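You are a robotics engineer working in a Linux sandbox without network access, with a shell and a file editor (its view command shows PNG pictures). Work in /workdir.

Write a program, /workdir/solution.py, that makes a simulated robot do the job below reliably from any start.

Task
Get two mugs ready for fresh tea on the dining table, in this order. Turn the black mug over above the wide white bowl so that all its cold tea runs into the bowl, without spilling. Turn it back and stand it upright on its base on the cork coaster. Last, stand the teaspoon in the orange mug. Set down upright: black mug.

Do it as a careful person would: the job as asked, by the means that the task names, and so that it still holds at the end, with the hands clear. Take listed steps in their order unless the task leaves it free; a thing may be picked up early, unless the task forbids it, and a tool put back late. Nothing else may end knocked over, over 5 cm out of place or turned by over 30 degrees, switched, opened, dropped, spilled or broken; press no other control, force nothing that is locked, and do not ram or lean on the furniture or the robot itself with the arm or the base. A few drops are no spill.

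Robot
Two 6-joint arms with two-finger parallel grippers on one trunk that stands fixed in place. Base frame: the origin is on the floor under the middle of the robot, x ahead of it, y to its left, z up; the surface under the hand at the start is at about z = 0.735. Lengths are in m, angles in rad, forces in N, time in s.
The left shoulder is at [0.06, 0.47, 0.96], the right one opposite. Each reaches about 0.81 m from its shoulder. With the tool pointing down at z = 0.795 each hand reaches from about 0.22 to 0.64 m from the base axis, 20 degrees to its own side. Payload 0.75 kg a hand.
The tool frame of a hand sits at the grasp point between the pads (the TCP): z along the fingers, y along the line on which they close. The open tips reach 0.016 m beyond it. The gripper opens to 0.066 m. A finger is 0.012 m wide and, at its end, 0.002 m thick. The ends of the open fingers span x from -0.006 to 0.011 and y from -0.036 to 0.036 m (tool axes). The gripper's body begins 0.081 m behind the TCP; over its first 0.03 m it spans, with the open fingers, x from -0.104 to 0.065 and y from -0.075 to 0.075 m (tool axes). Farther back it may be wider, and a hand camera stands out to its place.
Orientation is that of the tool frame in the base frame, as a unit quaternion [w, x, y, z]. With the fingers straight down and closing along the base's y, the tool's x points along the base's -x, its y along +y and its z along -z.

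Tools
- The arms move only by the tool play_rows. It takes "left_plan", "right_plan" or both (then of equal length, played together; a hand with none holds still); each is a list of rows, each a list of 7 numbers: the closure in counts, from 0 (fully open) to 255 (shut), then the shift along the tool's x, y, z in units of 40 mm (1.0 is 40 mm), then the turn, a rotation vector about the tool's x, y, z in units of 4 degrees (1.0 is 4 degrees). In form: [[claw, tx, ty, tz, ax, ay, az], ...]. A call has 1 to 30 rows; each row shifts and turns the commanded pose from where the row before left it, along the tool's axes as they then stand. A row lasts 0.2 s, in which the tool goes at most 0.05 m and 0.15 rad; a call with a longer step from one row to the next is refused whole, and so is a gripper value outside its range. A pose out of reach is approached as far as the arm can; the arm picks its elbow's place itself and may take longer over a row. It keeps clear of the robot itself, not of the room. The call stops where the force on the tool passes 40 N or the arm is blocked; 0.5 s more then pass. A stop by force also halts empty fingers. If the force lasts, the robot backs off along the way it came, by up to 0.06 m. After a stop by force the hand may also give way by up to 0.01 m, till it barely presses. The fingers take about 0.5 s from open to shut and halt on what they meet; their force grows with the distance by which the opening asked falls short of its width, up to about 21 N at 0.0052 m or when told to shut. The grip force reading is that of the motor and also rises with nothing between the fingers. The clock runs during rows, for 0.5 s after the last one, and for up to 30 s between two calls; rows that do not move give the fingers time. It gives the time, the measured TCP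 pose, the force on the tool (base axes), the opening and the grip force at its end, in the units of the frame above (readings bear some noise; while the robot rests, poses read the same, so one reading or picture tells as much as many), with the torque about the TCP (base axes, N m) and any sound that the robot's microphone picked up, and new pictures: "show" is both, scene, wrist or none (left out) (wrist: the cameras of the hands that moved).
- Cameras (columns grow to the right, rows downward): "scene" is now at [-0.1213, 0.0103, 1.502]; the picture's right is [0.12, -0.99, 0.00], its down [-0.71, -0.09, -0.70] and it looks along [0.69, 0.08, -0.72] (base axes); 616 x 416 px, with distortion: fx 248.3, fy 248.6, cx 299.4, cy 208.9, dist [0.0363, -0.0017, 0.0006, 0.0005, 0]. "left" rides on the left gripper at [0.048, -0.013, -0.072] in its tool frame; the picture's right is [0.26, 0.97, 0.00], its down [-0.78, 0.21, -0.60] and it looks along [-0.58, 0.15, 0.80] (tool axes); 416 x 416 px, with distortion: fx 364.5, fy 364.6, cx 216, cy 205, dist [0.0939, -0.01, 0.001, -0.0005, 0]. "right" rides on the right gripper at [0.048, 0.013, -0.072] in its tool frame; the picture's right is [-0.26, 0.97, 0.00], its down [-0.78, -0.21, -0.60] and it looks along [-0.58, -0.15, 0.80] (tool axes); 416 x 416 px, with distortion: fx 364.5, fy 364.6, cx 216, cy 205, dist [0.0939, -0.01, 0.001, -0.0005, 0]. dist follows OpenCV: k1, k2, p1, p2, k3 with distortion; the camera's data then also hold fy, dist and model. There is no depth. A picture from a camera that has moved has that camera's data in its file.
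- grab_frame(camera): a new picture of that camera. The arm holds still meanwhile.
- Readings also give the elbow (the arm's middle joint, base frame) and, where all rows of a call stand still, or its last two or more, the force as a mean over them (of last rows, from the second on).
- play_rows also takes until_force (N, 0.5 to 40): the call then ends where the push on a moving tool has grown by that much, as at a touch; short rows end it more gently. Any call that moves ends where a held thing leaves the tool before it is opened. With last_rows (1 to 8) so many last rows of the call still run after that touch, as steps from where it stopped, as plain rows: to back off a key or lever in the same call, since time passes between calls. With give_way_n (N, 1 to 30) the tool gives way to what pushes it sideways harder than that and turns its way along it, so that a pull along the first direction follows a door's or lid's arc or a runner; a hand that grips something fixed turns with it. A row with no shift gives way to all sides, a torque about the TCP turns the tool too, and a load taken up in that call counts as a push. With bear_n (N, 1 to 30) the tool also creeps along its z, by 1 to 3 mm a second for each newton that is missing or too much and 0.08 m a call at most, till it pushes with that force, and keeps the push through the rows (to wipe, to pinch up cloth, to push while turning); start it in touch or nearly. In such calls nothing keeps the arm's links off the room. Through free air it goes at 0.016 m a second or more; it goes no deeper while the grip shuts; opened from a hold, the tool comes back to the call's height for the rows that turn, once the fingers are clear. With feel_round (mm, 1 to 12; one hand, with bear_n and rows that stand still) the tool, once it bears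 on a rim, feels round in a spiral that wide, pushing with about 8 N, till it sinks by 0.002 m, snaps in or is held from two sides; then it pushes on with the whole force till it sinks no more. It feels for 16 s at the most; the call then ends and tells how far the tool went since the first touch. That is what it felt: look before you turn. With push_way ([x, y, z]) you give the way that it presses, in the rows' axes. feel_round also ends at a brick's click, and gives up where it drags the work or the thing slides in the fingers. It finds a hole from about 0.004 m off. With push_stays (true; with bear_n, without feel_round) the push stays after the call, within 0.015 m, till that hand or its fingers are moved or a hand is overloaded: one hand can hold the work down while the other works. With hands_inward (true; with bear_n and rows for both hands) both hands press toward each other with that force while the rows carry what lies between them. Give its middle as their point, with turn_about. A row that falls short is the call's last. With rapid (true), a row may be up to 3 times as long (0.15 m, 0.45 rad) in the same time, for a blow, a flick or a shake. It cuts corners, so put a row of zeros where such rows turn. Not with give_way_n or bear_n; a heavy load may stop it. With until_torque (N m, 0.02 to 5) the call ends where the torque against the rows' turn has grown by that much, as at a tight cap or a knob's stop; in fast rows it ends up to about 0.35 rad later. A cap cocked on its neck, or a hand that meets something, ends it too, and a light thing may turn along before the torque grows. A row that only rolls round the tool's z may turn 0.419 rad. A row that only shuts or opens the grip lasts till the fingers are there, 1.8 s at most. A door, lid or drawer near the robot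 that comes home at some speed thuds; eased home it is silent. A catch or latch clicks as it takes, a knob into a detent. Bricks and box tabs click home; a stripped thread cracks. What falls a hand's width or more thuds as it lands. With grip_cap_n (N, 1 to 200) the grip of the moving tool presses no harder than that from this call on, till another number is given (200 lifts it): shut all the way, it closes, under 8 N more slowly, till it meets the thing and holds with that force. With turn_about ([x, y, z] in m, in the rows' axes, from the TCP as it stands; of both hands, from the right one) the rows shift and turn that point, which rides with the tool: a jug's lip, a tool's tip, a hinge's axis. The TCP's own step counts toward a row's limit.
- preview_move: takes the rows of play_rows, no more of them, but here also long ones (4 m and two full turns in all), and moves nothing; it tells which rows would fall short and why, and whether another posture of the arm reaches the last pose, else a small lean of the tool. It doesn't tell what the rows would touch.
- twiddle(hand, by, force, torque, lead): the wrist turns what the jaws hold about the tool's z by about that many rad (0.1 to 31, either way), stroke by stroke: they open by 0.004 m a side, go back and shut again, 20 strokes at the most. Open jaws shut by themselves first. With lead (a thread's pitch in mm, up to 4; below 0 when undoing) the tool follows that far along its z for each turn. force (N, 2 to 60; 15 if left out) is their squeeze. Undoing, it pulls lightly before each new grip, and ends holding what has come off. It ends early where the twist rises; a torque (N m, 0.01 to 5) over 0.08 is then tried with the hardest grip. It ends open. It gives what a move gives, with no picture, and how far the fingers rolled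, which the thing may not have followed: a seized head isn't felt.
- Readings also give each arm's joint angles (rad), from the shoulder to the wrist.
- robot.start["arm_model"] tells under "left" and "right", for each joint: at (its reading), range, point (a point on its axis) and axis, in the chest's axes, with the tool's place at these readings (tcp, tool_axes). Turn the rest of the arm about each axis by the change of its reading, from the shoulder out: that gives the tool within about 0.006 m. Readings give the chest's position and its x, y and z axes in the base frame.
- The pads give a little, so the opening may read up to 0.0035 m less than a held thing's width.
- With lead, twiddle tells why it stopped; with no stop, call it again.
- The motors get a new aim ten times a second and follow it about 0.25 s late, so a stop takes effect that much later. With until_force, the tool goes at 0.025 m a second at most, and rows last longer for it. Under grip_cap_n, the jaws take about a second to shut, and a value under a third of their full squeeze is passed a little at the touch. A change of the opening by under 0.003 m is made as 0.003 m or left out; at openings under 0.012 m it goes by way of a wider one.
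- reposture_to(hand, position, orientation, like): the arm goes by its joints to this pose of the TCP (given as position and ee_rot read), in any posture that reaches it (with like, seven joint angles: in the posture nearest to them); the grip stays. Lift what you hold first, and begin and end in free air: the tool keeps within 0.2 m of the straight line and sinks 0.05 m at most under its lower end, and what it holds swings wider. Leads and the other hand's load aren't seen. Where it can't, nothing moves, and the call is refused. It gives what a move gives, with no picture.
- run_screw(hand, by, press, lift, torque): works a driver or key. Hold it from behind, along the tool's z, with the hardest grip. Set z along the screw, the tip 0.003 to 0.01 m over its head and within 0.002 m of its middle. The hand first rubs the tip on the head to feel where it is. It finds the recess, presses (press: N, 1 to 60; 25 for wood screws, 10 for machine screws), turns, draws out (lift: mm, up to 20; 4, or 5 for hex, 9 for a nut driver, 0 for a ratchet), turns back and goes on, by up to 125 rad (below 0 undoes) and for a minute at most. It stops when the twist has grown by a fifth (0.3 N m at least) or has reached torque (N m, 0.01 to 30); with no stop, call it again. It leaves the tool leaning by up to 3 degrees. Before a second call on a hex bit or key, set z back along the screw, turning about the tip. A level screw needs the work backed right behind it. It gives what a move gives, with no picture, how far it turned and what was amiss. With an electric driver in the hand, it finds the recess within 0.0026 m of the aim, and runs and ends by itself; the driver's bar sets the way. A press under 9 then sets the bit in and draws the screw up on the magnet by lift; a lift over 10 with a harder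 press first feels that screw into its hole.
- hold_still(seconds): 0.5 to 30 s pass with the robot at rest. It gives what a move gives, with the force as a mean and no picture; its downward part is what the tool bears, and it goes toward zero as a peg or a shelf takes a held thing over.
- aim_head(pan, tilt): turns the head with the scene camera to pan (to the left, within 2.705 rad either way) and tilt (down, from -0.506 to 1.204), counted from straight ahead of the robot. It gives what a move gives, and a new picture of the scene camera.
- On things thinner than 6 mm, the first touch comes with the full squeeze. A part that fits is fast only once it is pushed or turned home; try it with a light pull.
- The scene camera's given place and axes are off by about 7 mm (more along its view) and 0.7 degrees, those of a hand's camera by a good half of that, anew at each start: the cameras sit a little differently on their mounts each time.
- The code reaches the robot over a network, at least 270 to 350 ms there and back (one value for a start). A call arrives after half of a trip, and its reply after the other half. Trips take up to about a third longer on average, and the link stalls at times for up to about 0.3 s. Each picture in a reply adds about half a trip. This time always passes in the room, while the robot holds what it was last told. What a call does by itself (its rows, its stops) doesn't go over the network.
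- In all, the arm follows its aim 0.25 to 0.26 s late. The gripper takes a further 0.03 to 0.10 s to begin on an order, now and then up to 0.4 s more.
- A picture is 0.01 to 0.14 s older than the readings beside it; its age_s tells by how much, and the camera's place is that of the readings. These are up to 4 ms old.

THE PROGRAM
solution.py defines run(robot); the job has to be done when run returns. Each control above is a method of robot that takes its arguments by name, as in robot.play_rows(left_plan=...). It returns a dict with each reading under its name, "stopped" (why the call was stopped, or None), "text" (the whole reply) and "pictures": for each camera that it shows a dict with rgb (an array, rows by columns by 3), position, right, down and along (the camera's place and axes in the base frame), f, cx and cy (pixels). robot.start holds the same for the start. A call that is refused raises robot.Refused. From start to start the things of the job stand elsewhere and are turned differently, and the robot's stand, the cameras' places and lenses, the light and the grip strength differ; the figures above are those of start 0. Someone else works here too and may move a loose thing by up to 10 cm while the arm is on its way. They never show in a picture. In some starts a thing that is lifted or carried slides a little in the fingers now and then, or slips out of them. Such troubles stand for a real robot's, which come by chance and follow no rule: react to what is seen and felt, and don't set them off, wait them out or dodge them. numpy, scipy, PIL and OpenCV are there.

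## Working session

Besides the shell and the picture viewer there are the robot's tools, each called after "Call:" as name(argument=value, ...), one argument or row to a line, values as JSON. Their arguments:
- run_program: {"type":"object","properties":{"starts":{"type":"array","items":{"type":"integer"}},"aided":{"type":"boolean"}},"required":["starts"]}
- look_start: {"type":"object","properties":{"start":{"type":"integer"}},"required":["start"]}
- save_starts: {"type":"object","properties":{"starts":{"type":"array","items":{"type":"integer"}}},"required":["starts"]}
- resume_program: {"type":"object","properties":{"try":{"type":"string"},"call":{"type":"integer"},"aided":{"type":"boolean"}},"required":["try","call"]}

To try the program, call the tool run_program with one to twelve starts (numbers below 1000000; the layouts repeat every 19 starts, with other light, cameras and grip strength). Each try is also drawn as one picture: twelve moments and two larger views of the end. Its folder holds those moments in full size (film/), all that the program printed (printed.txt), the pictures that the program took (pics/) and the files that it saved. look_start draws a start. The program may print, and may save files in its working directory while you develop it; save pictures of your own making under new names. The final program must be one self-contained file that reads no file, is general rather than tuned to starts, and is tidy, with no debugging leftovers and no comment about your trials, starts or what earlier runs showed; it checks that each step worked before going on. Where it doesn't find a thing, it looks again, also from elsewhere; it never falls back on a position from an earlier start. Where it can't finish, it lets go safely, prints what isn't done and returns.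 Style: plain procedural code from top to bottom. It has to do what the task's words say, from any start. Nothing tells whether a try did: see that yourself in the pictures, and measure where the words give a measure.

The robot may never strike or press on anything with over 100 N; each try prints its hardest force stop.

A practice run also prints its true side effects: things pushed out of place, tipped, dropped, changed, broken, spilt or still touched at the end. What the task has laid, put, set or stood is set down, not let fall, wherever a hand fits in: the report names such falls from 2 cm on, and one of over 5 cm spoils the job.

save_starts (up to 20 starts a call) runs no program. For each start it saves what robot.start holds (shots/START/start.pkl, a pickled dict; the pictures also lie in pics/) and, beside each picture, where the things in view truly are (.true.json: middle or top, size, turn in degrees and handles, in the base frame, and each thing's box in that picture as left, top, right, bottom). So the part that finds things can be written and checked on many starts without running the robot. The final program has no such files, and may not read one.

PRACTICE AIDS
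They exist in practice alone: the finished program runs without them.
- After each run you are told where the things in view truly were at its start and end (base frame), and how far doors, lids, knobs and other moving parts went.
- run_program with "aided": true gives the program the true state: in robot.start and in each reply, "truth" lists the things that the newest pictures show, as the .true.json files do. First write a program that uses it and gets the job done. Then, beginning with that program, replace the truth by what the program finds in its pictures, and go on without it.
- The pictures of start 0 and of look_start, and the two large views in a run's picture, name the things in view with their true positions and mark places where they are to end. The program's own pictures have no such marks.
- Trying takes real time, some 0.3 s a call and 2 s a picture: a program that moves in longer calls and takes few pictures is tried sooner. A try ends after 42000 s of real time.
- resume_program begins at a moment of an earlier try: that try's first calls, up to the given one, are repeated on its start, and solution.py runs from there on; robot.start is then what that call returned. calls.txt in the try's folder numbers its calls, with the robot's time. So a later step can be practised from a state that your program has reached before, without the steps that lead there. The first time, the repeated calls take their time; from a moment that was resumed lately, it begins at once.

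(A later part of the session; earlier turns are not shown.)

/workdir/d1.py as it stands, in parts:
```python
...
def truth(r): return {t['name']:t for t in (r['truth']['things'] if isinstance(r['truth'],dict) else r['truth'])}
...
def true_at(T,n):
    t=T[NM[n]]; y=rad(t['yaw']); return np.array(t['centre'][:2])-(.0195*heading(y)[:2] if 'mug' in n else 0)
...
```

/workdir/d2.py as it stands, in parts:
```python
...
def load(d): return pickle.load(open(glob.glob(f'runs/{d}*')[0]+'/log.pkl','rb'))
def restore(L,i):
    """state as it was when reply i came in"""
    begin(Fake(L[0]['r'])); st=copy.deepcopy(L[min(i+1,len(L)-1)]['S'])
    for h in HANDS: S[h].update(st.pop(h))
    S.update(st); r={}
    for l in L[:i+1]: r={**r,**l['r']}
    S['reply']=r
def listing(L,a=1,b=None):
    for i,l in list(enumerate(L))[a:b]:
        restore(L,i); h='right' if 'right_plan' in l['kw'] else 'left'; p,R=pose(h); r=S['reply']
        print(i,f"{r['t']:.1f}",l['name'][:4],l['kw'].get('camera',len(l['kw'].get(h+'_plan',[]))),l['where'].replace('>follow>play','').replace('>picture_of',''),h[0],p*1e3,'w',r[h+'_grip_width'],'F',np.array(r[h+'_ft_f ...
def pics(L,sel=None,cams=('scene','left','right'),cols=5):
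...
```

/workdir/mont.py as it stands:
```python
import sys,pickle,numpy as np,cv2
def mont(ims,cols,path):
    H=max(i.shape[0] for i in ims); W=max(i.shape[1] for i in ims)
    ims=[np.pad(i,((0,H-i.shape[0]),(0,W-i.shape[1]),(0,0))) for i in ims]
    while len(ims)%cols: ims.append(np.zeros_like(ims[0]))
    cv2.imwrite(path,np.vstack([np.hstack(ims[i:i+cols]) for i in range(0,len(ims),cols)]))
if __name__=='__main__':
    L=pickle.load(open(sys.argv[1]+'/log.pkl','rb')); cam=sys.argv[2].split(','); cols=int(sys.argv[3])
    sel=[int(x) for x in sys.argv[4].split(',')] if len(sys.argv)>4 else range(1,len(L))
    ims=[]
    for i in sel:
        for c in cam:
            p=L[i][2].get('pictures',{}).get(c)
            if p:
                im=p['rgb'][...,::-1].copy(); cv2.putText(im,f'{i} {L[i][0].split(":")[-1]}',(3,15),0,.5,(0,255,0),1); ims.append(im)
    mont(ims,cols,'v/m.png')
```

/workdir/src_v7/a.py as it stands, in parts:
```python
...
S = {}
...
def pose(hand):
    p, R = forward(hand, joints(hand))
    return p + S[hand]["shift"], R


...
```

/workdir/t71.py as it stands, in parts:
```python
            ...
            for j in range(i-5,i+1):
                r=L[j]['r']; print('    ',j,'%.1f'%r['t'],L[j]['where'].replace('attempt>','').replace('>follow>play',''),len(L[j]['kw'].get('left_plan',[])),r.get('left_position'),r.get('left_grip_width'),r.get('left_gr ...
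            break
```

```bash
cd /workdir; ls runs | tail -30; cat runs/025_start4005/calls.txt | cut -c1-160 | head -40; ls runs/029*; cat runs/029*/printed.txt; ls *.py; cat t62.py t63.py
```

```text
023_start3000
023_start3001
023_start3002
023_start3003
023_start3004
023_start3005
023_start3006
023_start3007
024_start2000
024_start2001
024_start2006
024_start3100
024_start3101
024_start3102
024_start3103
024_start3104
025_start4000
025_start4001
025_start4002
025_start4003
025_start4004
025_start4005
025_start4006
025_start4007
025_start4008
025_start4009
026_start4005
027_start4005
028_start4005
029_start4005
1 3.4 s play_rows
2 3.8 s grab_frame
3 7.4 s play_rows
4 8.9 s aim_head
5 17.9 s play_rows
6 18.3 s grab_frame
7 18.9 s grab_frame
8 20.8 s play_rows
9 21.9 s play_rows
10 22.2 s grab_frame
11 22.9 s grab_frame
12 24.7 s play_rows
13 26.6 s play_rows
14 28.2 s play_rows
15 30.1 s play_rows
16 32.7 s play_rows
17 34.9 s play_rows
18 37.4 s play_rows
19 38.4 s play_rows
20 38.7 s grab_frame
21 39.4 s grab_frame
22 42.4 s play_rows
23 42.7 s grab_frame
24 43.2 s grab_frame
25 45.8 s play_rows
26 52.0 s play_rows
27 55.9 s play_rows
28 58.2 s hold_still
29 59.3 s play_rows
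30 61.0 s play_rows
31 62.2 s play_rows
32 63.6 s play_rows
33 65.1 s play_rows
34 70.5 s play_rows
35 73.0 s play_rows
36 73.3 s grab_frame
37 75.1 s play_rows
38 76.2 s play_rows
39 77.7 s aim_head
40 80.1 s aim_head
calls.txt
film
film.png
pics
printed.txt
solution.py
w 0.0 25.8 p [516.5  34.9 933. ]
centre [ 75.4 127.8  -2.4] handle [100.3 107.3  38.3] 0 [0.74, 0.832]
cs.py
d1.py
d2.py
e1.py
e2.py
e3.py
e4.py
e5.py
ed.py
final_v1.py
final_v2.py
hold.py
lib0.py
lib1.py
mk021.py
mkspoon.py
mkviews.py
mont.py
p1.py
p2.py
p3.py
p4.py
p5.py
p6.py
p7.py
plot.py
show.py
solution.py
sp.py
sp2.py
sum32.py
t1.py
t10.py
t11.py
t12.py
t13.py
t14.py
t15.py
t16.py
t17.py
t18.py
t19.py
t2.py
t20.py
t21.py
t22.py
t23.py
t24.py
t25.py
t26.py
t27.py
t28.py
t29.py
t3.py
t30.py
t31.py
t32.py
t33.py
t34.py
t35.py
t36.py
t37.py
t38.py
t39.py
t4.py
t40.py
t41.py
t42.py
t43.py
t44.py
t45.py
t46.py
t47.py
t48.py
t49.py
t5.py
t50.py
t51.py
t52.py
t53.py
t54.py
t55.py
t56.py
t57.py
t58.py
t59.py
t6.py
t60.py
t61.py
t62.py
t63.py
t64.py
t65.py
t66.py
t7.py
t70.py
t71.py
t72.py
t73.py
t74.py
t75.py
t76.py
t77.py
t8.py
t9.py
tru.py
vis0.py
vw.py
exec(open('d2.py').read())
np.set_printoptions(precision=0,suppress=True,linewidth=220)
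for d in sorted(glob.glob('runs/01[4-9]*')):
    L=pickle.load(open(d+'/log.pkl','rb')); T0=truth(L[0]['r']); out=[]; mug=[]; r={}; prev=None; pm=None
    for i,l in enumerate(L[:-1]):
        r={**r,**l['r']}
        if i==0 or not l['r'].get('truth') or l['name']!='play_rows': continue
        st=L[i+1]['S']; T=truth(l['r'])
        for h,n in(('right','teaspoon'),('left','coffee mug')):
            if h+'_plan' not in l['kw'] or not len(l['S'][h]['load']) or n not in T or l['r']['stopped'] or not len(st[h]['load']): continue
            q=np.delete(np.array(r[h+'_joint angles']),2)+st[h]['offset']; p,R=forward(h,q); p=p+st[h]['shift']
            off=np.r_[st['things']['bowl']['at'][:2]-true_at(T0,'bowl'),0]; c=R.T@(T[n]['centre']+off-p)
            if h=='right':
                e=c-(st['spoon']['tip']-st['spoon']['way']*.069); out.append((np.linalg.norm(e)*1e3,i,e*1e3,abs(D(np.arcsin(-(R@st['spoon']['way'])[2]))-T[n]['tilt']),r[h+'_grip_width']*1e3))
            else:
                H=st['hold']; e=c-(H['base']+H['up']*.046+H['handle']*.0195); mug.append((np.linalg.norm(e)*1e3,i,e*1e3,abs(D(np.arccos((R@H['up'])[2]))-T[n]['tilt']),r[h+'_grip_width']*1e3))
    f=lambda o:'%4.1f @%3d %-15s dt %2.0f w %.1f'%(*max(o,key=lambda x:x[0])[:3],max(x[3] for x in o),min(x[4] for x in o)) if o else '-'
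    print(d[5:].ljust(12),'spoon',f(out),'| mug',f(mug))
exec(open('d2.py').read())
np.set_printoptions(precision=0,suppress=True,linewidth=220)
for d in sorted(glob.glob('runs/01[4-9]*')):
    L=pickle.load(open(d+'/log.pkl','rb')); first=None; W=[]; last=None
    for i,l in enumerate(L[1:],1):
        if not len(l['S']['left']['load']): continue
        H=l['S']['hold']
        if 'pick_up_mug' in l['where']: first=H; W=[]
        if 'left_plan' in l['kw'] and 'lower' not in l['where']: W.append('%.1f'%(l['r']['left_grip_width']*1e3)); F=l['r']['left_grasp_force']
        if 'set_mug_down' in l['where']: last=H
    if not last: continue
    dep=lambda H:(.092-(FINGERTIP-H['base'])@H['up'])*1e3
    print(d[5:].ljust(12),'F %.0f depth %.0f -> %.0f swing'%(F,dep(first),dep(last)),D(np.cross(first['up'],last['up'])),' '.join(W[:19]))
```

```bash
cd /workdir; cat runs/029*/solution.py | tail -20; for d in 026 027 028 029; do echo == $d; cat runs/${d}*/printed.txt; done; python t63.py | tail -70
```

```text
import numpy as np
from scipy.spatial.transform import Rotation
def run(robot):
    np.set_printoptions(precision=1,suppress=True)
    r=robot.hold_still(seconds=.5); g=robot.grab_frame(camera='right'); robot.grab_frame(camera='left')
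    t=g['truth']; t={x['name']:x for x in (t['things'] if isinstance(t,dict) else t)}.get('coffee mug')
    w,x,y,z=r['left_ee_rot']; R=Rotation.from_quat([x,y,z,w]).as_matrix(); p=np.array(r['left_position'])
    print('w',r['left_grip_width'],r['left_grasp_force'],'p',p*1e3)
    if t: print('centre',R.T@(t['centre']-p)*1e3,'handle',R.T@(t['handles'][0]-p)*1e3,t['tilt'],t['foot_top_z'])
== 026
w 0.0034 32.6 p [516.8  85.  942.8]
centre [-12.8  34.7  72.2] handle [28.3 57.3 92.2] 10 [0.815, 0.93]
== 027
w 0.0 25.4 p [559.1  25.4 960.4]
centre [-33.4 142.7  97.4] handle [  8.3 127.4 124.6] 0 [0.74, 0.832]
== 028
w 0.0 25.8 p [549.3  18.2 935. ]
centre [ 26.  144.9  28.5] handle [ 56.2 123.6  65.2] 0 [0.74, 0.832]
== 029
w 0.0 25.8 p [516.5  34.9 933. ]
centre [ 75.4 127.8  -2.4] handle [100.3 107.3  38.3] 0 [0.74, 0.832]
014_start11  F 34 depth 29 -> 23 swing [ 2. 17.  1.] 7.1 6.8 6.6 6.6 6.5 6.5 6.3 6.1 6.1 6.0 6.0 5.3 5.3 5.3 5.3 5.1 4.9 4.9 4.9
014_start2   F 25 depth 27 -> 27 swing [ 6. 16.  3.] 6.4 6.4 6.4 6.4 6.4 6.2 6.2 6.2 6.5 6.5 6.5 4.9 4.9 4.9 4.9 4.9 4.9 4.9
014_start5   F 27 depth 26 -> 27 swing [ 3. 18.  1.] 7.1 7.1 7.1 7.1 5.8 5.8 5.8 5.1 5.1 5.1 5.1 5.1 5.1 5.1 5.1 5.1 5.1 5.1
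014_start7   F 22 depth 27 -> 29 swing [1. 6. 0.] 6.6 6.6 6.6 6.6 6.6 6.6 6.6 6.6 6.6 6.6 6.6 6.3 6.3 6.3 6.3 6.3 6.3 6.3
015_start0   F 20 depth 26 -> 28 swing [ 2. 13.  1.] 6.1 6.1 6.1 6.1 5.9 5.1 5.1 4.9 4.9 4.9 5.1 4.9 4.7 4.7 4.7 4.7 4.7 4.7
015_start1   F 29 depth 26 -> 27 swing [-1.  7. -1.] 5.8 5.8 5.8 5.8 5.8 5.8 5.8 5.8 5.8 5.8 5.8 5.4 5.4 5.4 5.4 5.4 5.4 5.4 5.4
015_start3   F 29 depth 28 -> 28 swing [ 0. 19.  0.] 5.3 5.3 5.3 5.3 5.1 5.1 4.8 4.4 4.4 4.4 4.4 4.1 3.9 3.9 3.9 3.9 3.9 3.7
015_start4   F 33 depth 30 -> 26 swing [-7.  4. -3.] 7.8 7.8 7.8 7.8 7.8 7.8 7.4 7.4 7.4 7.4 7.4 7.4 7.4 7.4 7.4 7.0 7.0 7.0
015_start5   F 27 depth 28 -> 27 swing [ 3. 18.  1.] 5.4 5.4 5.4 5.4 5.4 5.1 5.1 5.1 5.1 5.1 4.1 4.1 4.1 4.1 4.1 4.1 4.1 4.1
015_start6   F 26 depth 27 -> 32 swing [5. 7. 3.] 6.5 6.5 6.5 6.5 6.5 6.2 6.2 6.2 6.2 6.2 6.2 6.2 6.2 6.2 6.2 6.2 6.2 6.2
015_start8   F 33 depth 28 -> 30 swing [2. 4. 1.] 7.1 7.1 7.1 6.9 6.9 6.9 6.9 6.9 6.9 6.9 6.9 6.9 6.7 6.7 6.7 6.7 6.7 6.7
015_start9   F 28 depth 28 -> 27 swing [-2. 16. -1.] 7.6 7.6 7.6 7.6 6.9 6.9 6.6 6.6 6.6 6.6 6.6 6.2 5.3 5.0 5.0 5.0 5.0 5.0
016_start10  F 33 depth 28 -> 29 swing [-3. 13. -1.] 7.1 7.1 7.1 7.1 7.1 7.1 6.8 6.8 6.1 6.1 4.8 4.8 4.4 4.4 4.4 4.4 4.4 4.4 4.4
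016_start12  F 33 depth 29 -> 29 swing [0. 0. 0.] 6.0 5.8 5.8 5.8 5.8 5.8 5.8 5.8 5.8 5.8 5.8 5.8 5.8 5.8 5.8 5.8 5.8 5.8 5.8
016_start13  F 33 depth 28 -> 30 swing [5. 7. 2.] 7.7 7.5 7.5 7.5 7.5 7.5 7.5 7.4 7.4 7.4 7.4 7.2 7.2 7.0 7.0 7.0 7.0 7.0
016_start14  F 33 depth 27 -> 27 swing [ 5. 15.  3.] 6.3 6.3 6.3 6.3 6.3 6.3 5.9 5.9 5.9 5.9 5.9 5.2 4.8 4.8 4.8 4.8 4.8 4.8
016_start15  F 26 depth 28 -> 31 swing [ 1. 15.  0.] 5.5 5.5 4.9 4.9 4.9 4.9 4.7 4.7 4.7 4.6 4.4 4.4 4.2 4.2 4.2 4.2 4.2 4.2
016_start16  F 33 depth 27 -> 27 swing [0. 0. 0.] 6.6 6.6 6.6 6.6 6.6 6.3 5.3 5.3 5.3 5.3 5.3 4.5 4.5 4.4 4.5 4.5 4.4 4.4 4.4
016_start17  F 33 depth 28 -> 28 swing [ 0. 12. -0.] 4.6 4.6 4.6 4.6 4.5 4.5 4.5 4.5 4.5 4.5 4.5 4.5 4.5 4.5 4.5 4.5 4.5 4.5
016_start18  F 33 depth 28 -> 27 swing [1. 6. 0.] 7.6 7.6 7.6 7.6 7.6 7.5 7.2 7.2 7.2 7.2 7.2 7.0 6.7 6.7 6.7 6.7 6.7 6.7
017_start0   F 21 depth 29 -> 28 swing [-1.  5. -0.] 7.8 7.8 7.8 7.8 7.8 7.6 7.0 7.0 7.0 7.0 7.0 7.0 7.0 6.5 6.5 6.5 6.5 6.5 6.5
017_start12  F 33 depth 28 -> 30 swing [2. 9. 1.] 6.1 6.1 6.1 6.1 6.1 6.1 6.1 6.0 6.0 6.0 6.0 6.0 6.0 5.8 5.8 5.8 5.8 5.8 5.8
017_start16  F 33 depth 28 -> 30 swing [ 3. 25.  1.] 7.0 7.0 6.2 6.0 5.5 5.3 5.2 5.0 5.0 5.0 4.7 3.9 3.5 3.5 3.5 3.5 3.5 3.5 3.5
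017_start2   F 25 depth 28 -> 30 swing [ 3. 13.  1.] 5.6 5.6 5.6 5.6 5.6 5.6 5.5 5.5 5.6 5.6 5.3 5.2 5.1 4.9 4.9 4.9 4.9 4.9 4.9
018_start13  F 33 depth 26 -> 28 swing [4. 5. 2.] 5.9 5.9 5.9 5.9 5.9 5.9 5.9 5.7 5.7 5.7 5.7 5.7 5.9 5.7 5.6 5.7 5.7 5.7 5.6
018_start17  F 33 depth 27 -> 29 swing [-1. 13. -0.] 5.0 4.8 4.8 4.8 4.8 4.6 4.6 4.6 4.6 4.6 4.6 4.6 4.6 4.5 4.5 4.5 4.5 4.5 4.5
018_start5   F 27 depth 27 -> 35 swing [ 6. 27.  3.] 5.4 5.4 5.4 5.4 5.4 5.4 5.1 5.1 4.4 4.1 3.7 3.7 3.7 3.7 3.7 3.7 3.7 3.7 3.7
018_start6   F 27 depth 27 -> 32 swing [3. 4. 2.] 6.5 6.5 6.5 6.5 6.5 6.5 6.5 6.5 6.5 6.5 6.5 6.5 6.5 6.2 6.2 6.2 6.2 6.2 6.2
019_start10  F 33 depth 28 -> 31 swing [-2. 16. -1.] 7.1 7.1 7.1 7.1 7.1 7.1 6.8 6.8 6.8 6.8 5.8 4.4 4.4 4.1 4.1 4.1 4.1 4.1 4.1
019_start7   F 22 depth 27 -> 28 swing [ 5. 10.  2.] 6.6 6.6 6.6 6.6 6.6 6.6 6.6 6.6 6.6 6.6 6.6 6.6 6.6 6.6 6.6 6.6 6.6 5.9 5.9
```

```bash
cd /workdir; cat t70.py; python t70.py 025_start4005 0 30; ls runs/025_start4005/pics | head -40
```

```text
import sys,glob,cv2,numpy as np
from mont import mont
d=glob.glob('runs/'+sys.argv[1]+'*')[0]; a,b=int(sys.argv[2]),int(sys.argv[3])
ims=[]
for f in sorted(glob.glob(d+'/pics/*.png')):
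    n=f.split('/')[-1]; i=int(n[:3])
    if a<=i<=b:
        im=cv2.imread(f)
        if 'scene' in n: im=cv2.resize(im[50:350,160:460],(416,416))
        cv2.putText(im,n,(3,15),0,.5,(0,255,0),1); ims.append(im)
mont(ims,4,'v/m.png')
000_left.json
000_left.png
000_right.json
000_right.png
000_scene.json
000_scene.png
002_right.json
002_right.png
005_scene.json
005_scene.png
008_left.json
008_left.png
009_scene.json
009_scene.png
012_left.json
012_left.png
013_scene.json
013_scene.png
024_right.json
024_right.png
025_scene.json
025_scene.png
027_right.json
027_right.png
028_scene.json
028_scene.png
044_scene.json
044_scene.png
047_scene.json
047_scene.png
048_scene.json
048_scene.png
049_scene.json
049_scene.png
051_left.json
051_left.png
054_left.json
054_left.png
056_left.json
056_left.png
```

View /workdir/v/m.png

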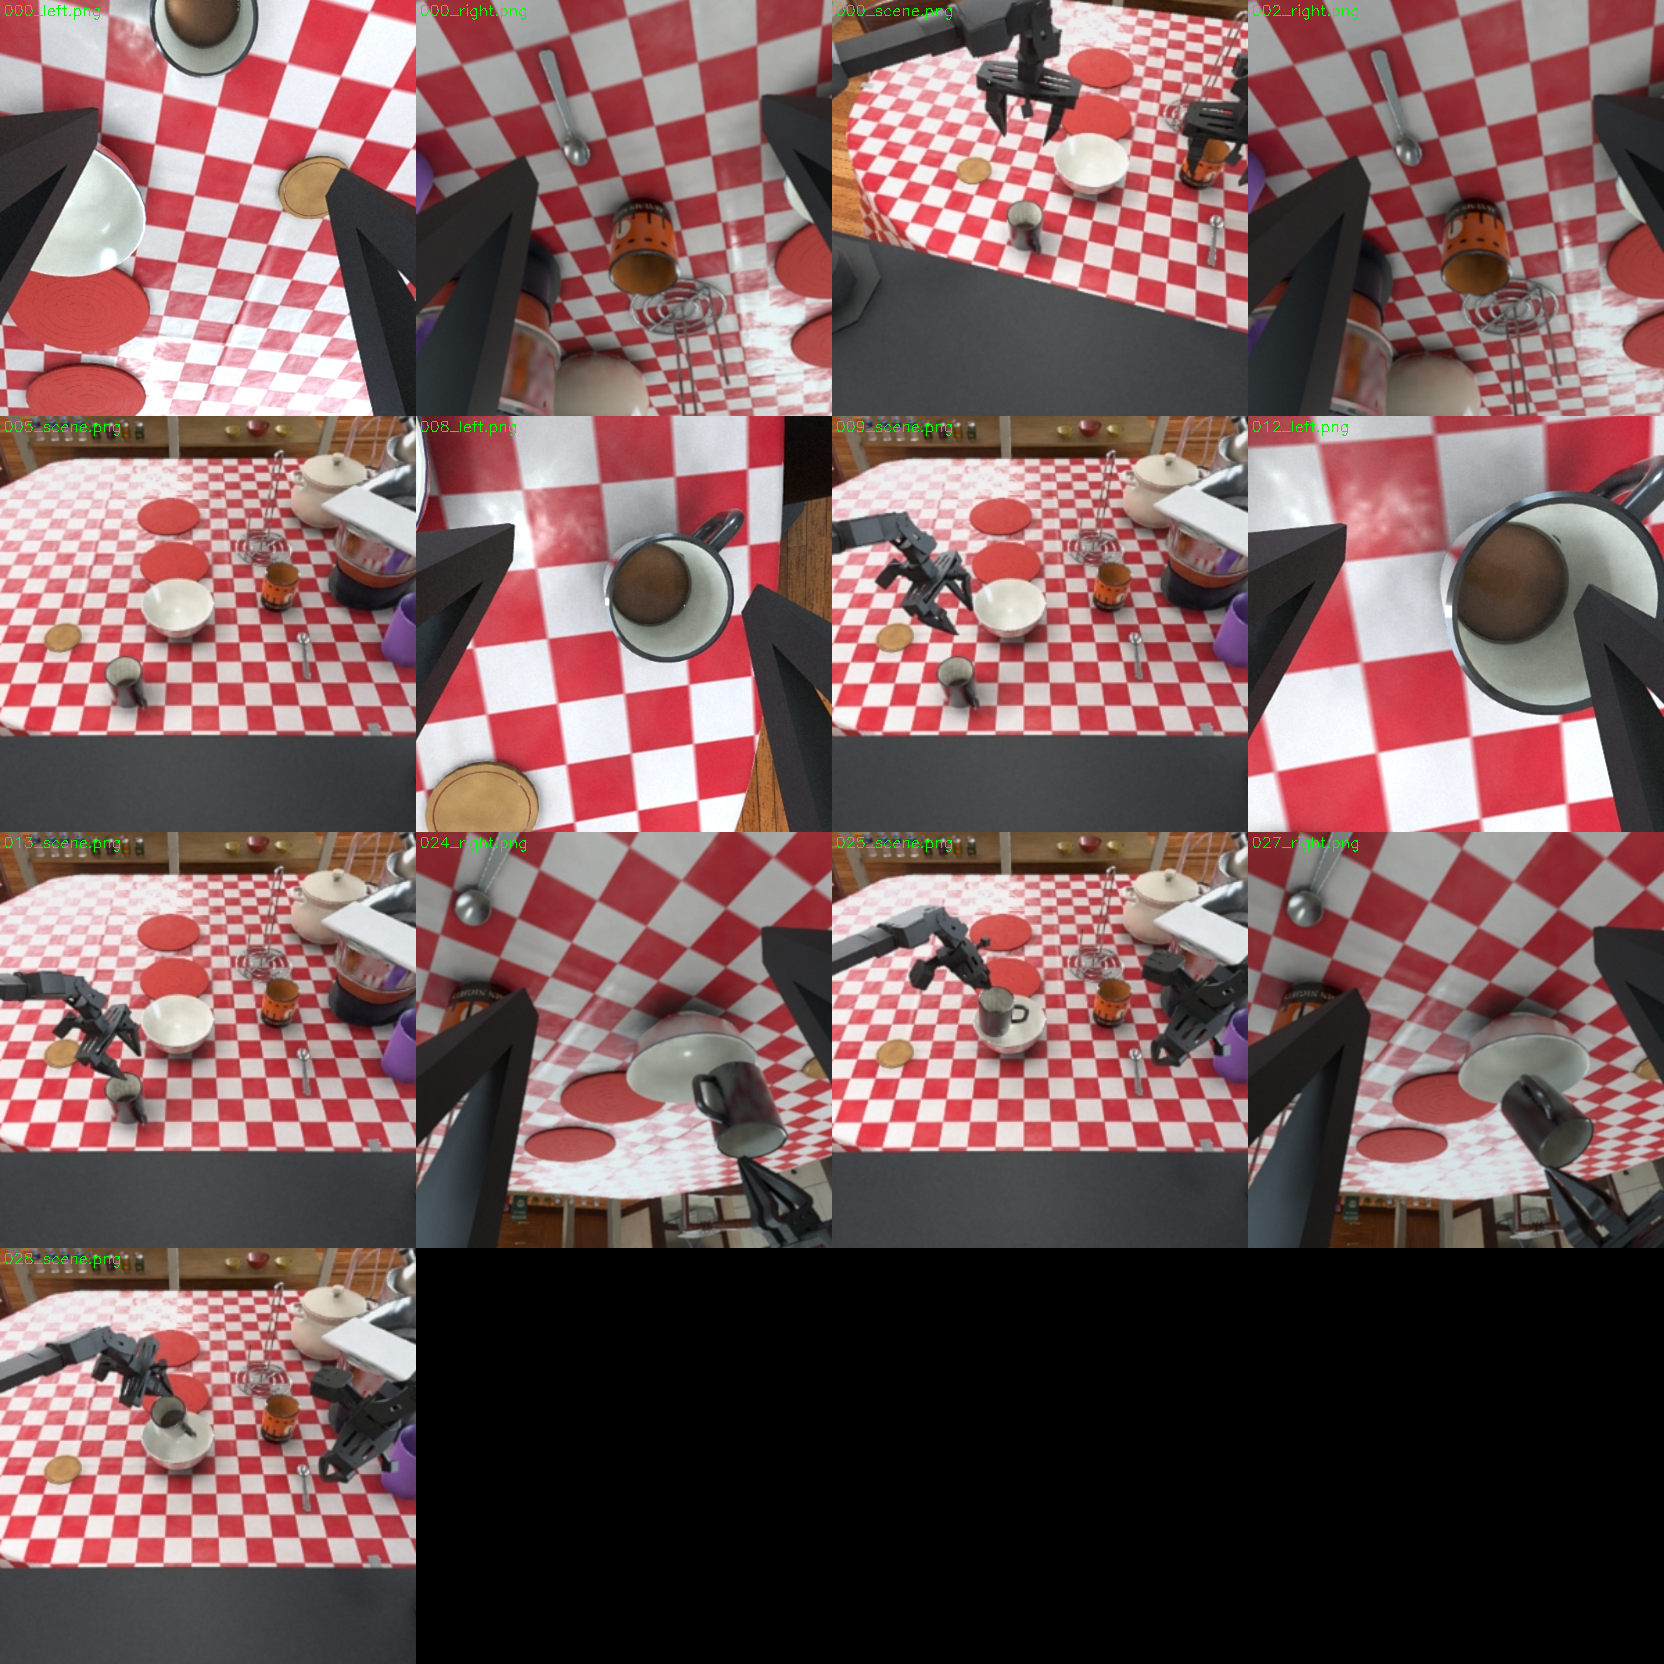

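```bash
cd /workdir; sed -e "s#runs/01\[4-9\]\*#runs/02[0-4]*#" t62.py > t78.py; sed -i "s#    L=pickle.load#    if not glob.glob(d+'/log.pkl'): continue\n    L=pickle.load#" t78.py; python t62.py; python t78.py
```

```text
014_start11  spoon 10.3 @ 88 [ 4. -5.  8.]   dt  7 w 13.4 | mug 16.4 @ 30 [16.  1. -5.]   dt 18 w 4.9
014_start2   spoon  3.8 @ 84 [ 1. -3.  2.]   dt  1 w 13.9 | mug 15.5 @ 38 [ 8. -7. 11.]   dt 17 w 4.8
014_start5   spoon - | mug 47.9 @ 14 [ -8. -18.  44.] dt 20 w 3.7
014_start7   spoon  6.6 @ 88 [-1. -6. -2.]   dt  1 w 13.5 | mug  7.1 @ 38 [ 2. -6.  3.]   dt  4 w 6.3
015_start0   spoon  8.8 @ 89 [8. 1. 3.]      dt  1 w 13.5 | mug 10.8 @ 30 [ 9.  4. -4.]   dt  9 w 4.7
015_start1   spoon  5.9 @ 87 [-5.  2.  1.]   dt  1 w 13.1 | mug  5.1 @ 33 [ 4. -3.  0.]   dt  4 w 5.4
015_start3   spoon 15.6 @ 92 [15.  2.  3.]   dt  4 w 12.8 | mug 16.6 @ 33 [16.  2. -0.]   dt 18 w 3.6
015_start4   spoon  5.7 @ 89 [ 5. -3. -0.]   dt  9 w 13.3 | mug  8.5 @ 14 [-6.  6. -3.]   dt  6 w 7.0
015_start5   spoon  5.4 @122 [-1.  4.  4.]   dt 18 w 13.9 | mug 14.2 @ 34 [12.  5.  5.]   dt 17 w 4.1
015_start6   spoon  3.6 @151 [-2. -3.  2.]   dt  1 w 13.7 | mug  3.6 @ 18 [-1. -3.  1.]   dt  6 w 6.2
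015_start8   spoon  3.4 @ 83 [ 3. -1.  1.]   dt  8 w 14.1 | mug  5.0 @ 33 [4. 2. 2.]      dt  4 w 6.7
015_start9   spoon  6.8 @ 91 [ 4. -5.  3.]   dt  1 w 13.9 | mug 13.5 @ 39 [ 6. -4. 11.]   dt 16 w 4.9
016_start10  spoon  5.2 @151 [4. 3. 1.]      dt  2 w 13.6 | mug 14.9 @ 32 [14. -1. -4.]   dt 12 w 4.4
016_start12  spoon - | mug 11.6 @ 35 [11.  3.  1.]   dt  7 w 5.7
016_start13  spoon  9.0 @100 [-7.  5.  2.]   dt  0 w 13.9 | mug 13.4 @ 32 [13.  2.  0.]   dt  6 w 7.0
016_start14  spoon  7.7 @109 [7. 2. 2.]      dt 13 w 13.3 | mug 12.2 @ 58 [9. 0. 9.]      dt 13 w 4.8
016_start15  spoon  6.0 @117 [4. 4. 2.]      dt 12 w 13.7 | mug 10.6 @ 53 [10.  3. -0.]   dt 14 w 4.2
016_start16  spoon - | mug 15.8 @ 35 [12. -0. 11.]   dt 14 w 4.4
016_start17  spoon  5.8 @ 91 [-1.  6.  1.]   dt  1 w 14.1 | mug 11.3 @ 32 [11. -1. -2.]   dt 11 w 4.5
016_start18  spoon  9.2 @ 85 [ 9. -2. -2.]   dt  1 w 13.2 | mug  6.4 @ 56 [-1.  6. -0.]   dt  6 w 6.6
017_start0   spoon  5.9 @ 99 [3. 4. 4.]      dt  1 w 14.1 | mug  8.2 @ 34 [ 8.  2. -3.]   dt  8 w 6.3
017_start12  spoon  5.0 @ 88 [4. 2. 3.]      dt  1 w 13.8 | mug 13.9 @ 27 [13. -5.  2.]   dt  6 w 5.8
017_start16  spoon  7.9 @ 88 [ 8.  1. -1.]   dt  6 w 13.0 | mug 21.9 @ 30 [15. -1. 16.]   dt 25 w 3.5
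017_start2   spoon  5.8 @ 91 [5. 2. 1.]      dt  1 w 13.7 | mug  9.2 @ 30 [ 9.  1. -2.]   dt 12 w 4.9
018_start13  spoon  7.5 @ 85 [4. 6. 1.]      dt  1 w 13.7 | mug  9.9 @ 27 [ 9. -3.  1.]   dt  6 w 5.6
018_start17  spoon  7.7 @124 [5. 6. 1.]      dt  2 w 11.4 | mug 13.2 @ 31 [13. -1. -1.]   dt 12 w 4.5
018_start5   spoon 10.0 @ 89 [8. 4. 5.]      dt 21 w 13.3 | mug 20.2 @ 34 [20.  3.  0.]   dt 26 w 3.7
018_start6   spoon 11.6 @ 91 [11.  2. -4.]   dt  1 w 13.2 | mug  9.4 @ 31 [ 3. -8.  4.]   dt  4 w 6.2
019_start10  spoon 16.9 @173 [16.  2.  5.]   dt  9 w 12.2 | mug 14.4 @116 [13.  2. -6.]   dt 15 w 4.1
019_start7   spoon  3.6 @149 [3. 2. 0.]      dt  1 w 13.5 | mug  8.6 @ 84 [ 8.  3. -3.]   dt  9 w 5.9
020_start4   spoon - | mug  7.7 @ 44 [-3.  6. -4.]   dt  7 w 6.3
022_start2000 spoon 10.1 @ 83 [10.  2.  1.]   dt 16 w 13.6 | mug 12.8 @ 26 [13.  1.  2.]   dt  7 w 5.3
022_start2001 spoon - | mug 12.5 @ 31 [ 4. -7. 10.]   dt 11 w 5.3
022_start2006 spoon  7.2 @108 [ 7.  0. -1.]   dt  4 w 13.4 | mug 14.5 @ 32 [14.  1. -1.]   dt 14 w 4.8
022_start2009 spoon 12.3 @143 [-10.  -4.   6.] dt  4 w 13.2 | mug  8.5 @ 33 [ 8. -2.  2.]   dt 11 w 5.3
023_start3000 spoon 20.8 @ 78 [17. -1. 12.]   dt 13 w 8.3 | mug -
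023_start3001 spoon  8.1 @288 [-2. -8.  1.]   dt  3 w 13.6 | mug -
023_start3002 spoon 18.1 @ 92 [15. -6.  8.]   dt 12 w 12.9 | mug -
023_start3003 spoon  7.3 @133 [2. 7. 2.]      dt  3 w 13.6 | mug -
023_start3004 spoon 11.2 @ 22 [ 3. -0. 11.]   dt  9 w 8.0 | mug -
023_start3005 spoon 12.0 @119 [10.  7.  1.]   dt 10 w 7.6 | mug -
023_start3006 spoon  8.5 @204 [-3. -8.  2.]   dt  6 w 13.2 | mug -
023_start3007 spoon 23.6 @203 [ 8.  3. 22.]   dt 21 w 13.1 | mug -
024_start2000 spoon  8.2 @104 [6. 5. 2.]      dt 16 w 13.6 | mug 14.0 @ 27 [14. -3.  1.]   dt 10 w 4.9
024_start2001 spoon - | mug  3.5 @ 14 [-1. -3. -0.]   dt  0 w 6.5
024_start2006 spoon  4.8 @ 81 [1. 4. 2.]      dt  3 w 13.7 | mug 13.9 @ 32 [13.  1. -3.]   dt 14 w 5.6
024_start3100 spoon  4.6 @ 87 [4. 0. 2.]      dt  1 w 13.6 | mug 13.7 @ 38 [13.  1.  5.]   dt 22 w 3.6
024_start3101 spoon  9.8 @ 86 [9. 3. 1.]      dt 17 w 12.9 | mug  7.8 @ 32 [ 7.  1. -3.]   dt 11 w 4.3
024_start3102 spoon  8.8 @208 [5. 5. 5.]      dt 19 w 6.4 | mug 35.1 @ 39 [-1. 14. 32.]   dt 24 w 3.5
024_start3103 spoon  3.0 @ 87 [-2. -2. -1.]   dt  0 w 14.1 | mug  7.5 @ 32 [7. 1. 3.]      dt  3 w 6.4
024_start3104 spoon  8.1 @111 [ 5. -1.  6.]   dt  6 w 13.6 | mug 19.8 @ 45 [15.  3. 12.]   dt 21 w 4.6
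```

```bash
cd /workdir; cp runs/029*/solution.py solution.py; cat d1.py
```

```text
import pickle,sys,time,json
exec(open('src/a.py').read()+open('src/b.py').read())
np.set_printoptions(precision=1,suppress=True,linewidth=190)
class Fake:
    def __init__(s,st): s.start=st
def truth(r): return {t['name']:t for t in (r['truth']['things'] if isinstance(r['truth'],dict) else r['truth'])}
NM={'black mug':'coffee mug','orange mug':'autumn mug','bowl':'noodle bowl','coaster':'cork coaster','teaspoon':'teaspoon'}
def true_at(T,n):
    t=T[NM[n]]; y=rad(t['yaw']); return np.array(t['centre'][:2])-(.0195*heading(y)[:2] if 'mug' in n else 0)
def true_start(s):
    T={}
    for c in ['scene','left','right']:
        for t in json.load(open(f'/workdir/shots/{s}/pics/000_{c}.true.json'))['things']: T[t['name']]=t
    return T
_begin=begin
def begin(robot):
    _begin(robot); align_to_cloth(camera_of(robot.start["pictures"]["scene"]), 3)
```

```bash
cd /workdir; cat > t79.py <<'E'
exec(open('d2.py').read())
np.set_printoptions(precision=1,suppress=True,linewidth=220)
L=load(sys.argv[1]); a,b=int(sys.argv[2]),int(sys.argv[3]); T0=truth(L[0]['r'])
for i in range(a,b):
    l=L[i]; restore(L,i); p,R=pose('left'); r=S['reply']
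    t=truth(l['r']).get('coffee mug') if l['r'].get('truth') else None
    off=np.r_[S['things']['bowl']['at'][:2]-true_at(T0,'bowl'),0]
    s=''
    if t: s=f"c {R.T@(t['centre']+off-p)*1e3} tilt {t['tilt']} z {t['foot_top_z']}"
    print(i,l['name'][:4],l['where'].replace('>follow>play','').replace('>picture_of','').replace('attempt>',''),'z %.0f'%(p[2]*1e3),'w',r['left_grip_width'],r['left_grasp_force'],s,l['r'].get('stopped') or '')
E
python t79.py 014_start5 10 45; echo; python t79.py 024_start3102 10 70; cat runs/024_start3102/printed.txt
```

```text
10 grab empty_mug>pick_up_mug>both_views>scene_view z 863 w 0.066 0.1 c [-45.4  46.6  69.2] tilt 0 z [0.735, 0.827] 
11 play empty_mug>pick_up_mug>go_straight z 851 w 0.032 0.1 c [-40.6  49.3  58.4] tilt 0 z [0.735, 0.827] 
12 play empty_mug>pick_up_mug>go_straight z 816 w 0.032 0.0 c [-26.1  51.   26.1] tilt 0 z [0.735, 0.827] 
13 play empty_mug>pick_up_mug>set_claw>play z 815 w 0.0068 26.4 c [-27.7  49.5  21.9] tilt 3 z [0.734, 0.832] 
14 play empty_mug>pick_up_mug>go_straight z 862 w 0.0037 27.1 c [-34.1  33.7  68.4] tilt 21 z [0.717, 0.853] 
15 play empty_mug>watch>swing z 862 w 0.0041 26.8 c [-34.4  30.6  68.9] tilt 24 z [0.714, 0.855] 
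16 play empty_mug>carry>rise>go_straight z 910 w 0.0 21.6 c [-70.    5.8 109.9] tilt 0 z [0.735, 0.827] stopped in row 3 (left hand): the held thing left the tool; the commanded pose is now the measured one
17 hold recover z 910 w 0.0 21.6 c [-70.    5.8 109.9] tilt 0 z [0.735, 0.827] 
18 play recover>relax z 910 w 0.0 21.0 c [-70.    5.8 109.9] tilt 0 z [0.735, 0.827] 
19 play recover>set_claw>play z 910 w 0.0381 0.0 c [-70.    5.8 109.9] tilt 0 z [0.735, 0.827] 
20 play recover>relax z 910 w 0.0381 0.0 c [-69.8   6.3 109.9] tilt 0 z [0.735, 0.827] 
21 play recover>set_claw>play z 910 w 0.0381 0.0 c [-70.1   6.4 109.9] tilt 0 z [0.735, 0.827] 
22 play recover>park>rise>go_straight z 998 w 0.0381 0.1 c [-106.8    7.4  189.5] tilt 0 z [0.735, 0.827] 
23 play recover>park>swing z 1151 w 0.066 0.1 c [-125.6 -375.6  378.6] tilt 0 z [0.735, 0.827] 
24 play recover>park>swing z 1151 w 0.066 0.1 c [-127.1 -376.8  377.8] tilt 0 z [0.735, 0.827] 
25 grab empty_mug>pick_up_mug>search>scene_view z 1151 w 0.066 0.1 c [-127.1 -376.8  377.8] tilt 0 z [0.735, 0.827] 
26 play empty_mug>pick_up_mug>swing z 1044 w 0.066 0.2 c [-166.3   19.6  248.4] tilt 0 z [0.735, 0.827] 
27 play empty_mug>pick_up_mug>swing z 953 w 0.066 0.1 c [-95.  -41.1 147. ] tilt 0 z [0.735, 0.827] 
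28 grab empty_mug>pick_up_mug>both_views>wrist_view z 953 w 0.066 0.1 c [-95.2 -40.1 146.8] tilt 0 z [0.735, 0.827] 
29 grab empty_mug>pick_up_mug>both_views>scene_view z 953 w 0.066 0.1 c [-95.2 -40.1 146.8] tilt 0 z [0.735, 0.827] 
30 play empty_mug>pick_up_mug>swing z 957 w 0.066 0.1 c [ 65.1  68.7 151.1] tilt 0 z [0.735, 0.827] 
31 play empty_mug>pick_up_mug>swing z 965 w 0.066 0.1 c [-95.4  40.3 158.9] tilt 0 z [0.735, 0.827] 
32 grab empty_mug>pick_up_mug>both_views>wrist_view z 964 w 0.066 0.1 c [-95.2  40.2 158.7] tilt 0 z [0.735, 0.827] 
33 grab empty_mug>pick_up_mug>both_views>scene_view z 964 w 0.066 0.1 c [-95.2  40.2 158.7] tilt 0 z [0.735, 0.827] 
34 play empty_mug>pick_up_mug>go_straight z 862 w 0.066 0.1 c [-46.7  46.4  67.2] tilt 0 z [0.735, 0.827] 
35 grab empty_mug>pick_up_mug>both_views>wrist_view z 862 w 0.066 0.1 c [-46.5  46.4  67.4] tilt 0 z [0.735, 0.827] 
36 grab empty_mug>pick_up_mug>both_views>scene_view z 862 w 0.066 0.1 c [-46.5  46.4  67.4] tilt 0 z [0.735, 0.827] 
37 play empty_mug>pick_up_mug>go_straight z 854 w 0.032 0.0 c [-44.   47.1  60.4] tilt 0 z [0.735, 0.827] 
38 play empty_mug>pick_up_mug>go_straight z 812 w 0.032 0.0 c [-26.6  47.6  21.7] tilt 0 z [0.735, 0.827] 
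39 play empty_mug>pick_up_mug>set_claw>play z 812 w 0.0078 27.3 c [-29.3  47.5  19.4] tilt 2 z [0.734, 0.829] 
40 play empty_mug>pick_up_mug>go_straight z 863 w 0.0 21.2 c [-43.1  41.   69.7] tilt 0 z [0.735, 0.827] stopped in row 5 (left hand): the held thing left the tool; the commanded pose is now the measured one
41 hold recover z 863 w 0.0 21.1 c [-43.1  41.   69.7] tilt 0 z [0.735, 0.827] 
42 play recover>relax z 863 w 0.0 21.4 c [-43.1  41.   69.7] tilt 0 z [0.735, 0.827] 
43 play recover>set_claw>play z 863 w 0.0381 0.0 c [-43.1  41.   69.7] tilt 0 z [0.735, 0.827] 
44 play recover>relax z 863 w 0.0381 0.1 c [-43.1  41.   69.7] tilt 0 z [0.735, 0.827] 

10 grab empty_mug>pick_up_mug>both_views>scene_view z 864 w 0.0659 0.0 c [-47.8  47.3  69.7] tilt 0 z [0.735, 0.827] 
11 play empty_mug>pick_up_mug>go_straight z 852 w 0.032 0.1 c [-41.2  51.   59.4] tilt 0 z [0.735, 0.827] 
12 play empty_mug>pick_up_mug>go_straight z 815 w 0.032 0.0 c [-26.1  51.5  24.8] tilt 0 z [0.735, 0.827] 
13 play empty_mug>pick_up_mug>set_claw>play z 814 w 0.0067 33.4 c [-28.5  51.9  22.2] tilt 2 z [0.735, 0.83] 
14 play empty_mug>pick_up_mug>go_straight z 857 w 0.0048 33.1 c [-23.5  50.9  29.5] tilt 8 z [0.766, 0.875] 
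15 play empty_mug>begin_pouring>watch>swing>turn_joints z 859 w 0.0048 33.0 c [-23.5  51.5  29.2] tilt 8 z [0.767, 0.878] 
16 play empty_mug>begin_pouring>carry>rise>go_straight z 942 w 0.0 26.2 c [-71.  -23.2 145.2] tilt 0 z [0.735, 0.827] stopped in row 4 (left hand): the held thing left the tool; the commanded pose is now the measured one
17 hold recover z 942 w 0.0 25.7 c [-70.9 -23.  145.3] tilt 0 z [0.735, 0.827] 
18 play recover>relax z 942 w 0.0 26.0 c [-70.9 -23.  145.3] tilt 0 z [0.735, 0.827] 
19 play recover>set_claw>play z 942 w 0.0381 0.1 c [-70.9 -23.  145.3] tilt 0 z [0.735, 0.827] 
20 play recover>relax z 942 w 0.0381 0.0 c [-70.9 -23.  145.3] tilt 0 z [0.735, 0.827] 
21 play recover>set_claw>play z 942 w 0.0381 0.0 c [-70.9 -23.  145.3] tilt 0 z [0.735, 0.827] 
22 play recover>park>rise>go_straight z 996 w 0.0381 0.1 c [-90.8 -22.  195.5] tilt 0 z [0.735, 0.827] 
23 play recover>park>swing>turn_joints z 1152 w 0.0659 0.1 c [-164.4 -354.8  382.4] tilt 0 z [0.735, 0.827] 
24 play recover>park>swing>turn_joints z 1152 w 0.0659 0.1 c [-166.6 -355.8  380.5] tilt 0 z [0.735, 0.827] 
25 grab empty_mug>pick_up_mug>search>scene_view z 1152 w 0.0659 0.1 c [-166.6 -355.8  380.5] tilt 0 z [0.735, 0.827] 
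26 play empty_mug>pick_up_mug>swing>turn_joints z 1049 w 0.0659 0.1 c [-145.6   22.   258.8] tilt 0 z [0.735, 0.827] 
27 play empty_mug>pick_up_mug>swing>turn_joints z 953 w 0.0659 0.0 c [-89.4 -45.9 149.3] tilt 0 z [0.735, 0.827] 
28 grab empty_mug>pick_up_mug>both_views>wrist_view z 954 w 0.0659 0.0 c [-89.7 -45.6 149.7] tilt 0 z [0.735, 0.827] 
29 grab empty_mug>pick_up_mug>both_views>scene_view z 954 w 0.0659 0.0 c [-89.7 -45.6 149.7] tilt 0 z [0.735, 0.827] 
30 play empty_mug>pick_up_mug>go_straight z 864 w 0.0659 0.0 c [-51.2 -40.   67.4] tilt 0 z [0.735, 0.827] 
31 grab empty_mug>pick_up_mug>both_views>wrist_view z 864 w 0.0659 0.0 c [-50.9 -39.8  67.3] tilt 0 z [0.735, 0.827] 
32 grab empty_mug>pick_up_mug>both_views>scene_view z 864 w 0.0659 0.0 c [-50.9 -39.8  67.3] tilt 0 z [0.735, 0.827] 
33 play empty_mug>pick_up_mug>go_straight z 850 w 0.032 0.0 c [-45.8 -36.8  55.1] tilt 0 z [0.735, 0.827] 
34 play empty_mug>pick_up_mug>go_straight z 850 w 0.032 0.0 c [-46.  -36.3  54.5] tilt 0 z [0.735, 0.827] 
35 play empty_mug>pick_up_mug>go_straight z 857 w 0.032 0.1 c [-50.2 -37.9  60.3] tilt 0 z [0.735, 0.827] 
36 play empty_mug>pick_up_mug>go_straight z 858 w 0.032 0.1 c [-51.4 -36.3  61.2] tilt 0 z [0.735, 0.827] 
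37 play empty_mug>pick_up_mug>go_straight z 811 w 0.032 0.0 c [-30.9 -36.7  19. ] tilt 0 z [0.735, 0.827] 
38 play empty_mug>pick_up_mug>set_claw>play z 810 w 0.0077 32.9 c [-31.6 -34.9  16.2] tilt 2 z [0.734, 0.83] 
39 play empty_mug>pick_up_mug>go_straight z 851 w 0.0122 0.2 c [-30.  -23.8  50.3] tilt 24 z [0.723, 0.862] 
40 hold recover z 864 w 0.0 26.2 c [ -6.8 -16.7  88.7] tilt 0 z [0.735, 0.827] 
41 play recover>relax z 864 w 0.0 25.2 c [ -7.  -16.4  88.7] tilt 0 z [0.735, 0.827] stopped in row 1 (left hand): the held thing left the tool; the commanded pose is now the measured one
42 hold recover z 864 w 0.0 25.7 c [ -7.2 -16.1  88.7] tilt 0 z [0.735, 0.827] 
43 play recover>relax z 864 w 0.0 25.8 c [ -7.2 -16.1  88.7] tilt 0 z [0.735, 0.827] 
44 play recover>set_claw>play z 864 w 0.0381 0.1 c [ -7.5 -15.6  88.8] tilt 0 z [0.735, 0.827] 
45 play recover>relax z 864 w 0.0381 0.0 c [ -7.1 -15.3  88.8] tilt 0 z [0.735, 0.827] 
46 play recover>set_claw>play z 864 w 0.0381 0.0 c [ -7.1 -15.3  88.8] tilt 0 z [0.735, 0.827] 
47 play recover>park>rise>go_straight z 996 w 0.0381 0.0 c [-61.6 -18.8 208.3] tilt 0 z [0.735, 0.827] 
48 play recover>park>swing>turn_joints z 1121 w 0.0659 0.0 c [-300.3  -52.9  352. ] tilt 0 z [0.735, 0.827] 
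49 play recover>park>swing>turn_joints z 1152 w 0.0659 0.2 c [-192.4 -409.9  381.1] tilt 0 z [0.735, 0.827] 
50 play recover>park>swing>turn_joints z 1152 w 0.0659 0.1 c [-192.7 -410.4  380.7] tilt 0 z [0.735, 0.827] 
51 grab empty_mug>pick_up_mug>search>scene_view z 1152 w 0.0659 0.1 c [-192.7 -410.4  380.7] tilt 0 z [0.735, 0.827] 
52 play empty_mug>pick_up_mug>swing>turn_joints z 1056 w 0.0659 0.0 c [-158.2   59.9  273.3] tilt 0 z [0.735, 0.827] 
53 play empty_mug>pick_up_mug>swing>turn_joints z 955 w 0.0659 0.1 c [-59.2 -33.7 165.7] tilt 0 z [0.735, 0.827] 
54 grab empty_mug>pick_up_mug>both_views>wrist_view z 956 w 0.0659 0.1 c [-59.6 -33.4 166.1] tilt 0 z [0.735, 0.827] 
55 grab empty_mug>pick_up_mug>both_views>scene_view z 956 w 0.0659 0.1 c [-59.6 -33.4 166.1] tilt 0 z [0.735, 0.827] 
56 play empty_mug>pick_up_mug>go_straight z 864 w 0.0659 0.0 c [-21.9 -27.8  81.8] tilt 0 z [0.735, 0.827] 
57 grab empty_mug>pick_up_mug>both_views>wrist_view z 864 w 0.0659 0.0 c [-21.9 -27.8  81.8] tilt 0 z [0.735, 0.827] 
58 grab empty_mug>pick_up_mug>both_views>scene_view z 864 w 0.0659 0.0 c [-21.9 -27.8  81.8] tilt 0 z [0.735, 0.827] 
59 play empty_mug>pick_up_mug>go_straight z 853 w 0.032 0.1 c [-16.3 -25.1  71.5] tilt 0 z [0.735, 0.827] 
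60 play empty_mug>pick_up_mug>go_straight z 814 w 0.032 0.0 c [ -0.8 -25.1  36.1] tilt 0 z [0.735, 0.827] 
61 play empty_mug>pick_up_mug>set_claw>play z 814 w 0.0074 32.9 c [ -1.8 -24.5  35.3] tilt 1 z [0.735, 0.828] 
62 play empty_mug>pick_up_mug>go_straight z 854 w 0.007 32.9 c [  0.7 -24.9  36.7] tilt 4 z [0.77, 0.871] 
63 play empty_mug>begin_pouring>watch>swing>turn_joints z 856 w 0.007 33.1 c [  0.7 -24.3  36.1] tilt 4 z [0.772, 0.873] 
64 play empty_mug>begin_pouring>carry>rise>go_straight z 935 w 0.007 32.7 c [  1.3 -25.1  36.5] tilt 4 z [0.852, 0.953] 
65 play empty_mug>begin_pouring>carry z 944 w 0.007 33.0 c [  0.1 -25.6  36.7] tilt 5 z [0.859, 0.962] 
66 play empty_mug>begin_pouring>carry>go_straight z 939 w 0.007 33.3 c [  0.  -26.   36.6] tilt 4 z [0.855, 0.956] 
67 grab empty_mug>begin_pouring>both_views>wrist_view z 939 w 0.007 33.3 c [  0.3 -25.   36.7] tilt 4 z [0.856, 0.956] 
68 grab empty_mug>begin_pouring>both_views>scene_view z 939 w 0.007 33.3 c [  3.8 -26.1  38.3] tilt 4 z [0.856, 0.956] 
69 play empty_mug>begin_pouring>tip_mug z 948 w 0.007 32.4 c [  3. -26.  39.] tilt 29 z [0.843, 0.986] 
Trouble: the left arm was stopped (stopped in row 4 (left hand): the held thing left the tool; the commanded pose is now the measured one)
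Trouble: the left hand has no grip
Trouble: the left arm was stopped (stopped in row 1 (left hand): the held thing left the tool; the commanded pose is now the measured one)
Trouble: the right arm was stopped (stopped in row 5 (right hand): the held thing left the tool; the commanded pose is now the measured one)
The job is done.
calls 226 t 426.4
```

Call:
resume_program(
  try="025_start4005",
  call=15,
  aided=true,
)

```text
start 4005: the program ran to its end; ended at 33 s after 3 calls; force stops 0; side effects: mug is still touched; picture: runs/030_start4005/film.png
truly, at the start (base frame, m): coffee mug middle [0.309, 0.138, 0.781], turned -139.0 degrees; noodle bowl middle [0.539, 0.043, 0.773], turned 159.0 degrees; cork coaster middle [0.489, 0.336, 0.738], turned -132.0 degrees; teaspoon middle [0.428, -0.268, 0.74], turned -95.0 degrees; autumn mug middle [0.631, -0.22, 0.788], turned 8.0 degrees; oilcloth clip middle [0.232, -0.38, 0.723], turned 90.0 degrees; plastic box lid middle [0.625, -0.425, 0.988], turned 130.0 degrees
truly, at the end (base frame, m): coffee mug middle [0.305, 0.133, 0.798], turned -138.0 degrees; noodle bowl middle [0.539, 0.043, 0.773], turned 159.0 degrees; cork coaster middle [0.489, 0.336, 0.738], turned -132.0 degrees; teaspoon middle [0.428, -0.268, 0.74], turned -95.0 degrees; autumn mug middle [0.631, -0.22, 0.788], turned 8.0 degrees; plastic box lid middle [0.625, -0.425, 0.988], turned 130.0 degrees; plastic tub middle [0.445, -0.51, 0.805], turned 90.0 degrees; oilcloth clip middle [0.232, -0.38, 0.723], turned 90.0 degrees; round trivet middle [0.772, 0.061, 0.739], turned 90.0 degrees
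w 0.0041 32.6 p [352.8 137.7 858.3]
centre [-6.6 45.7 62.7] handle [35.8 71.4 77.8] 5 [0.746, 0.849]
```

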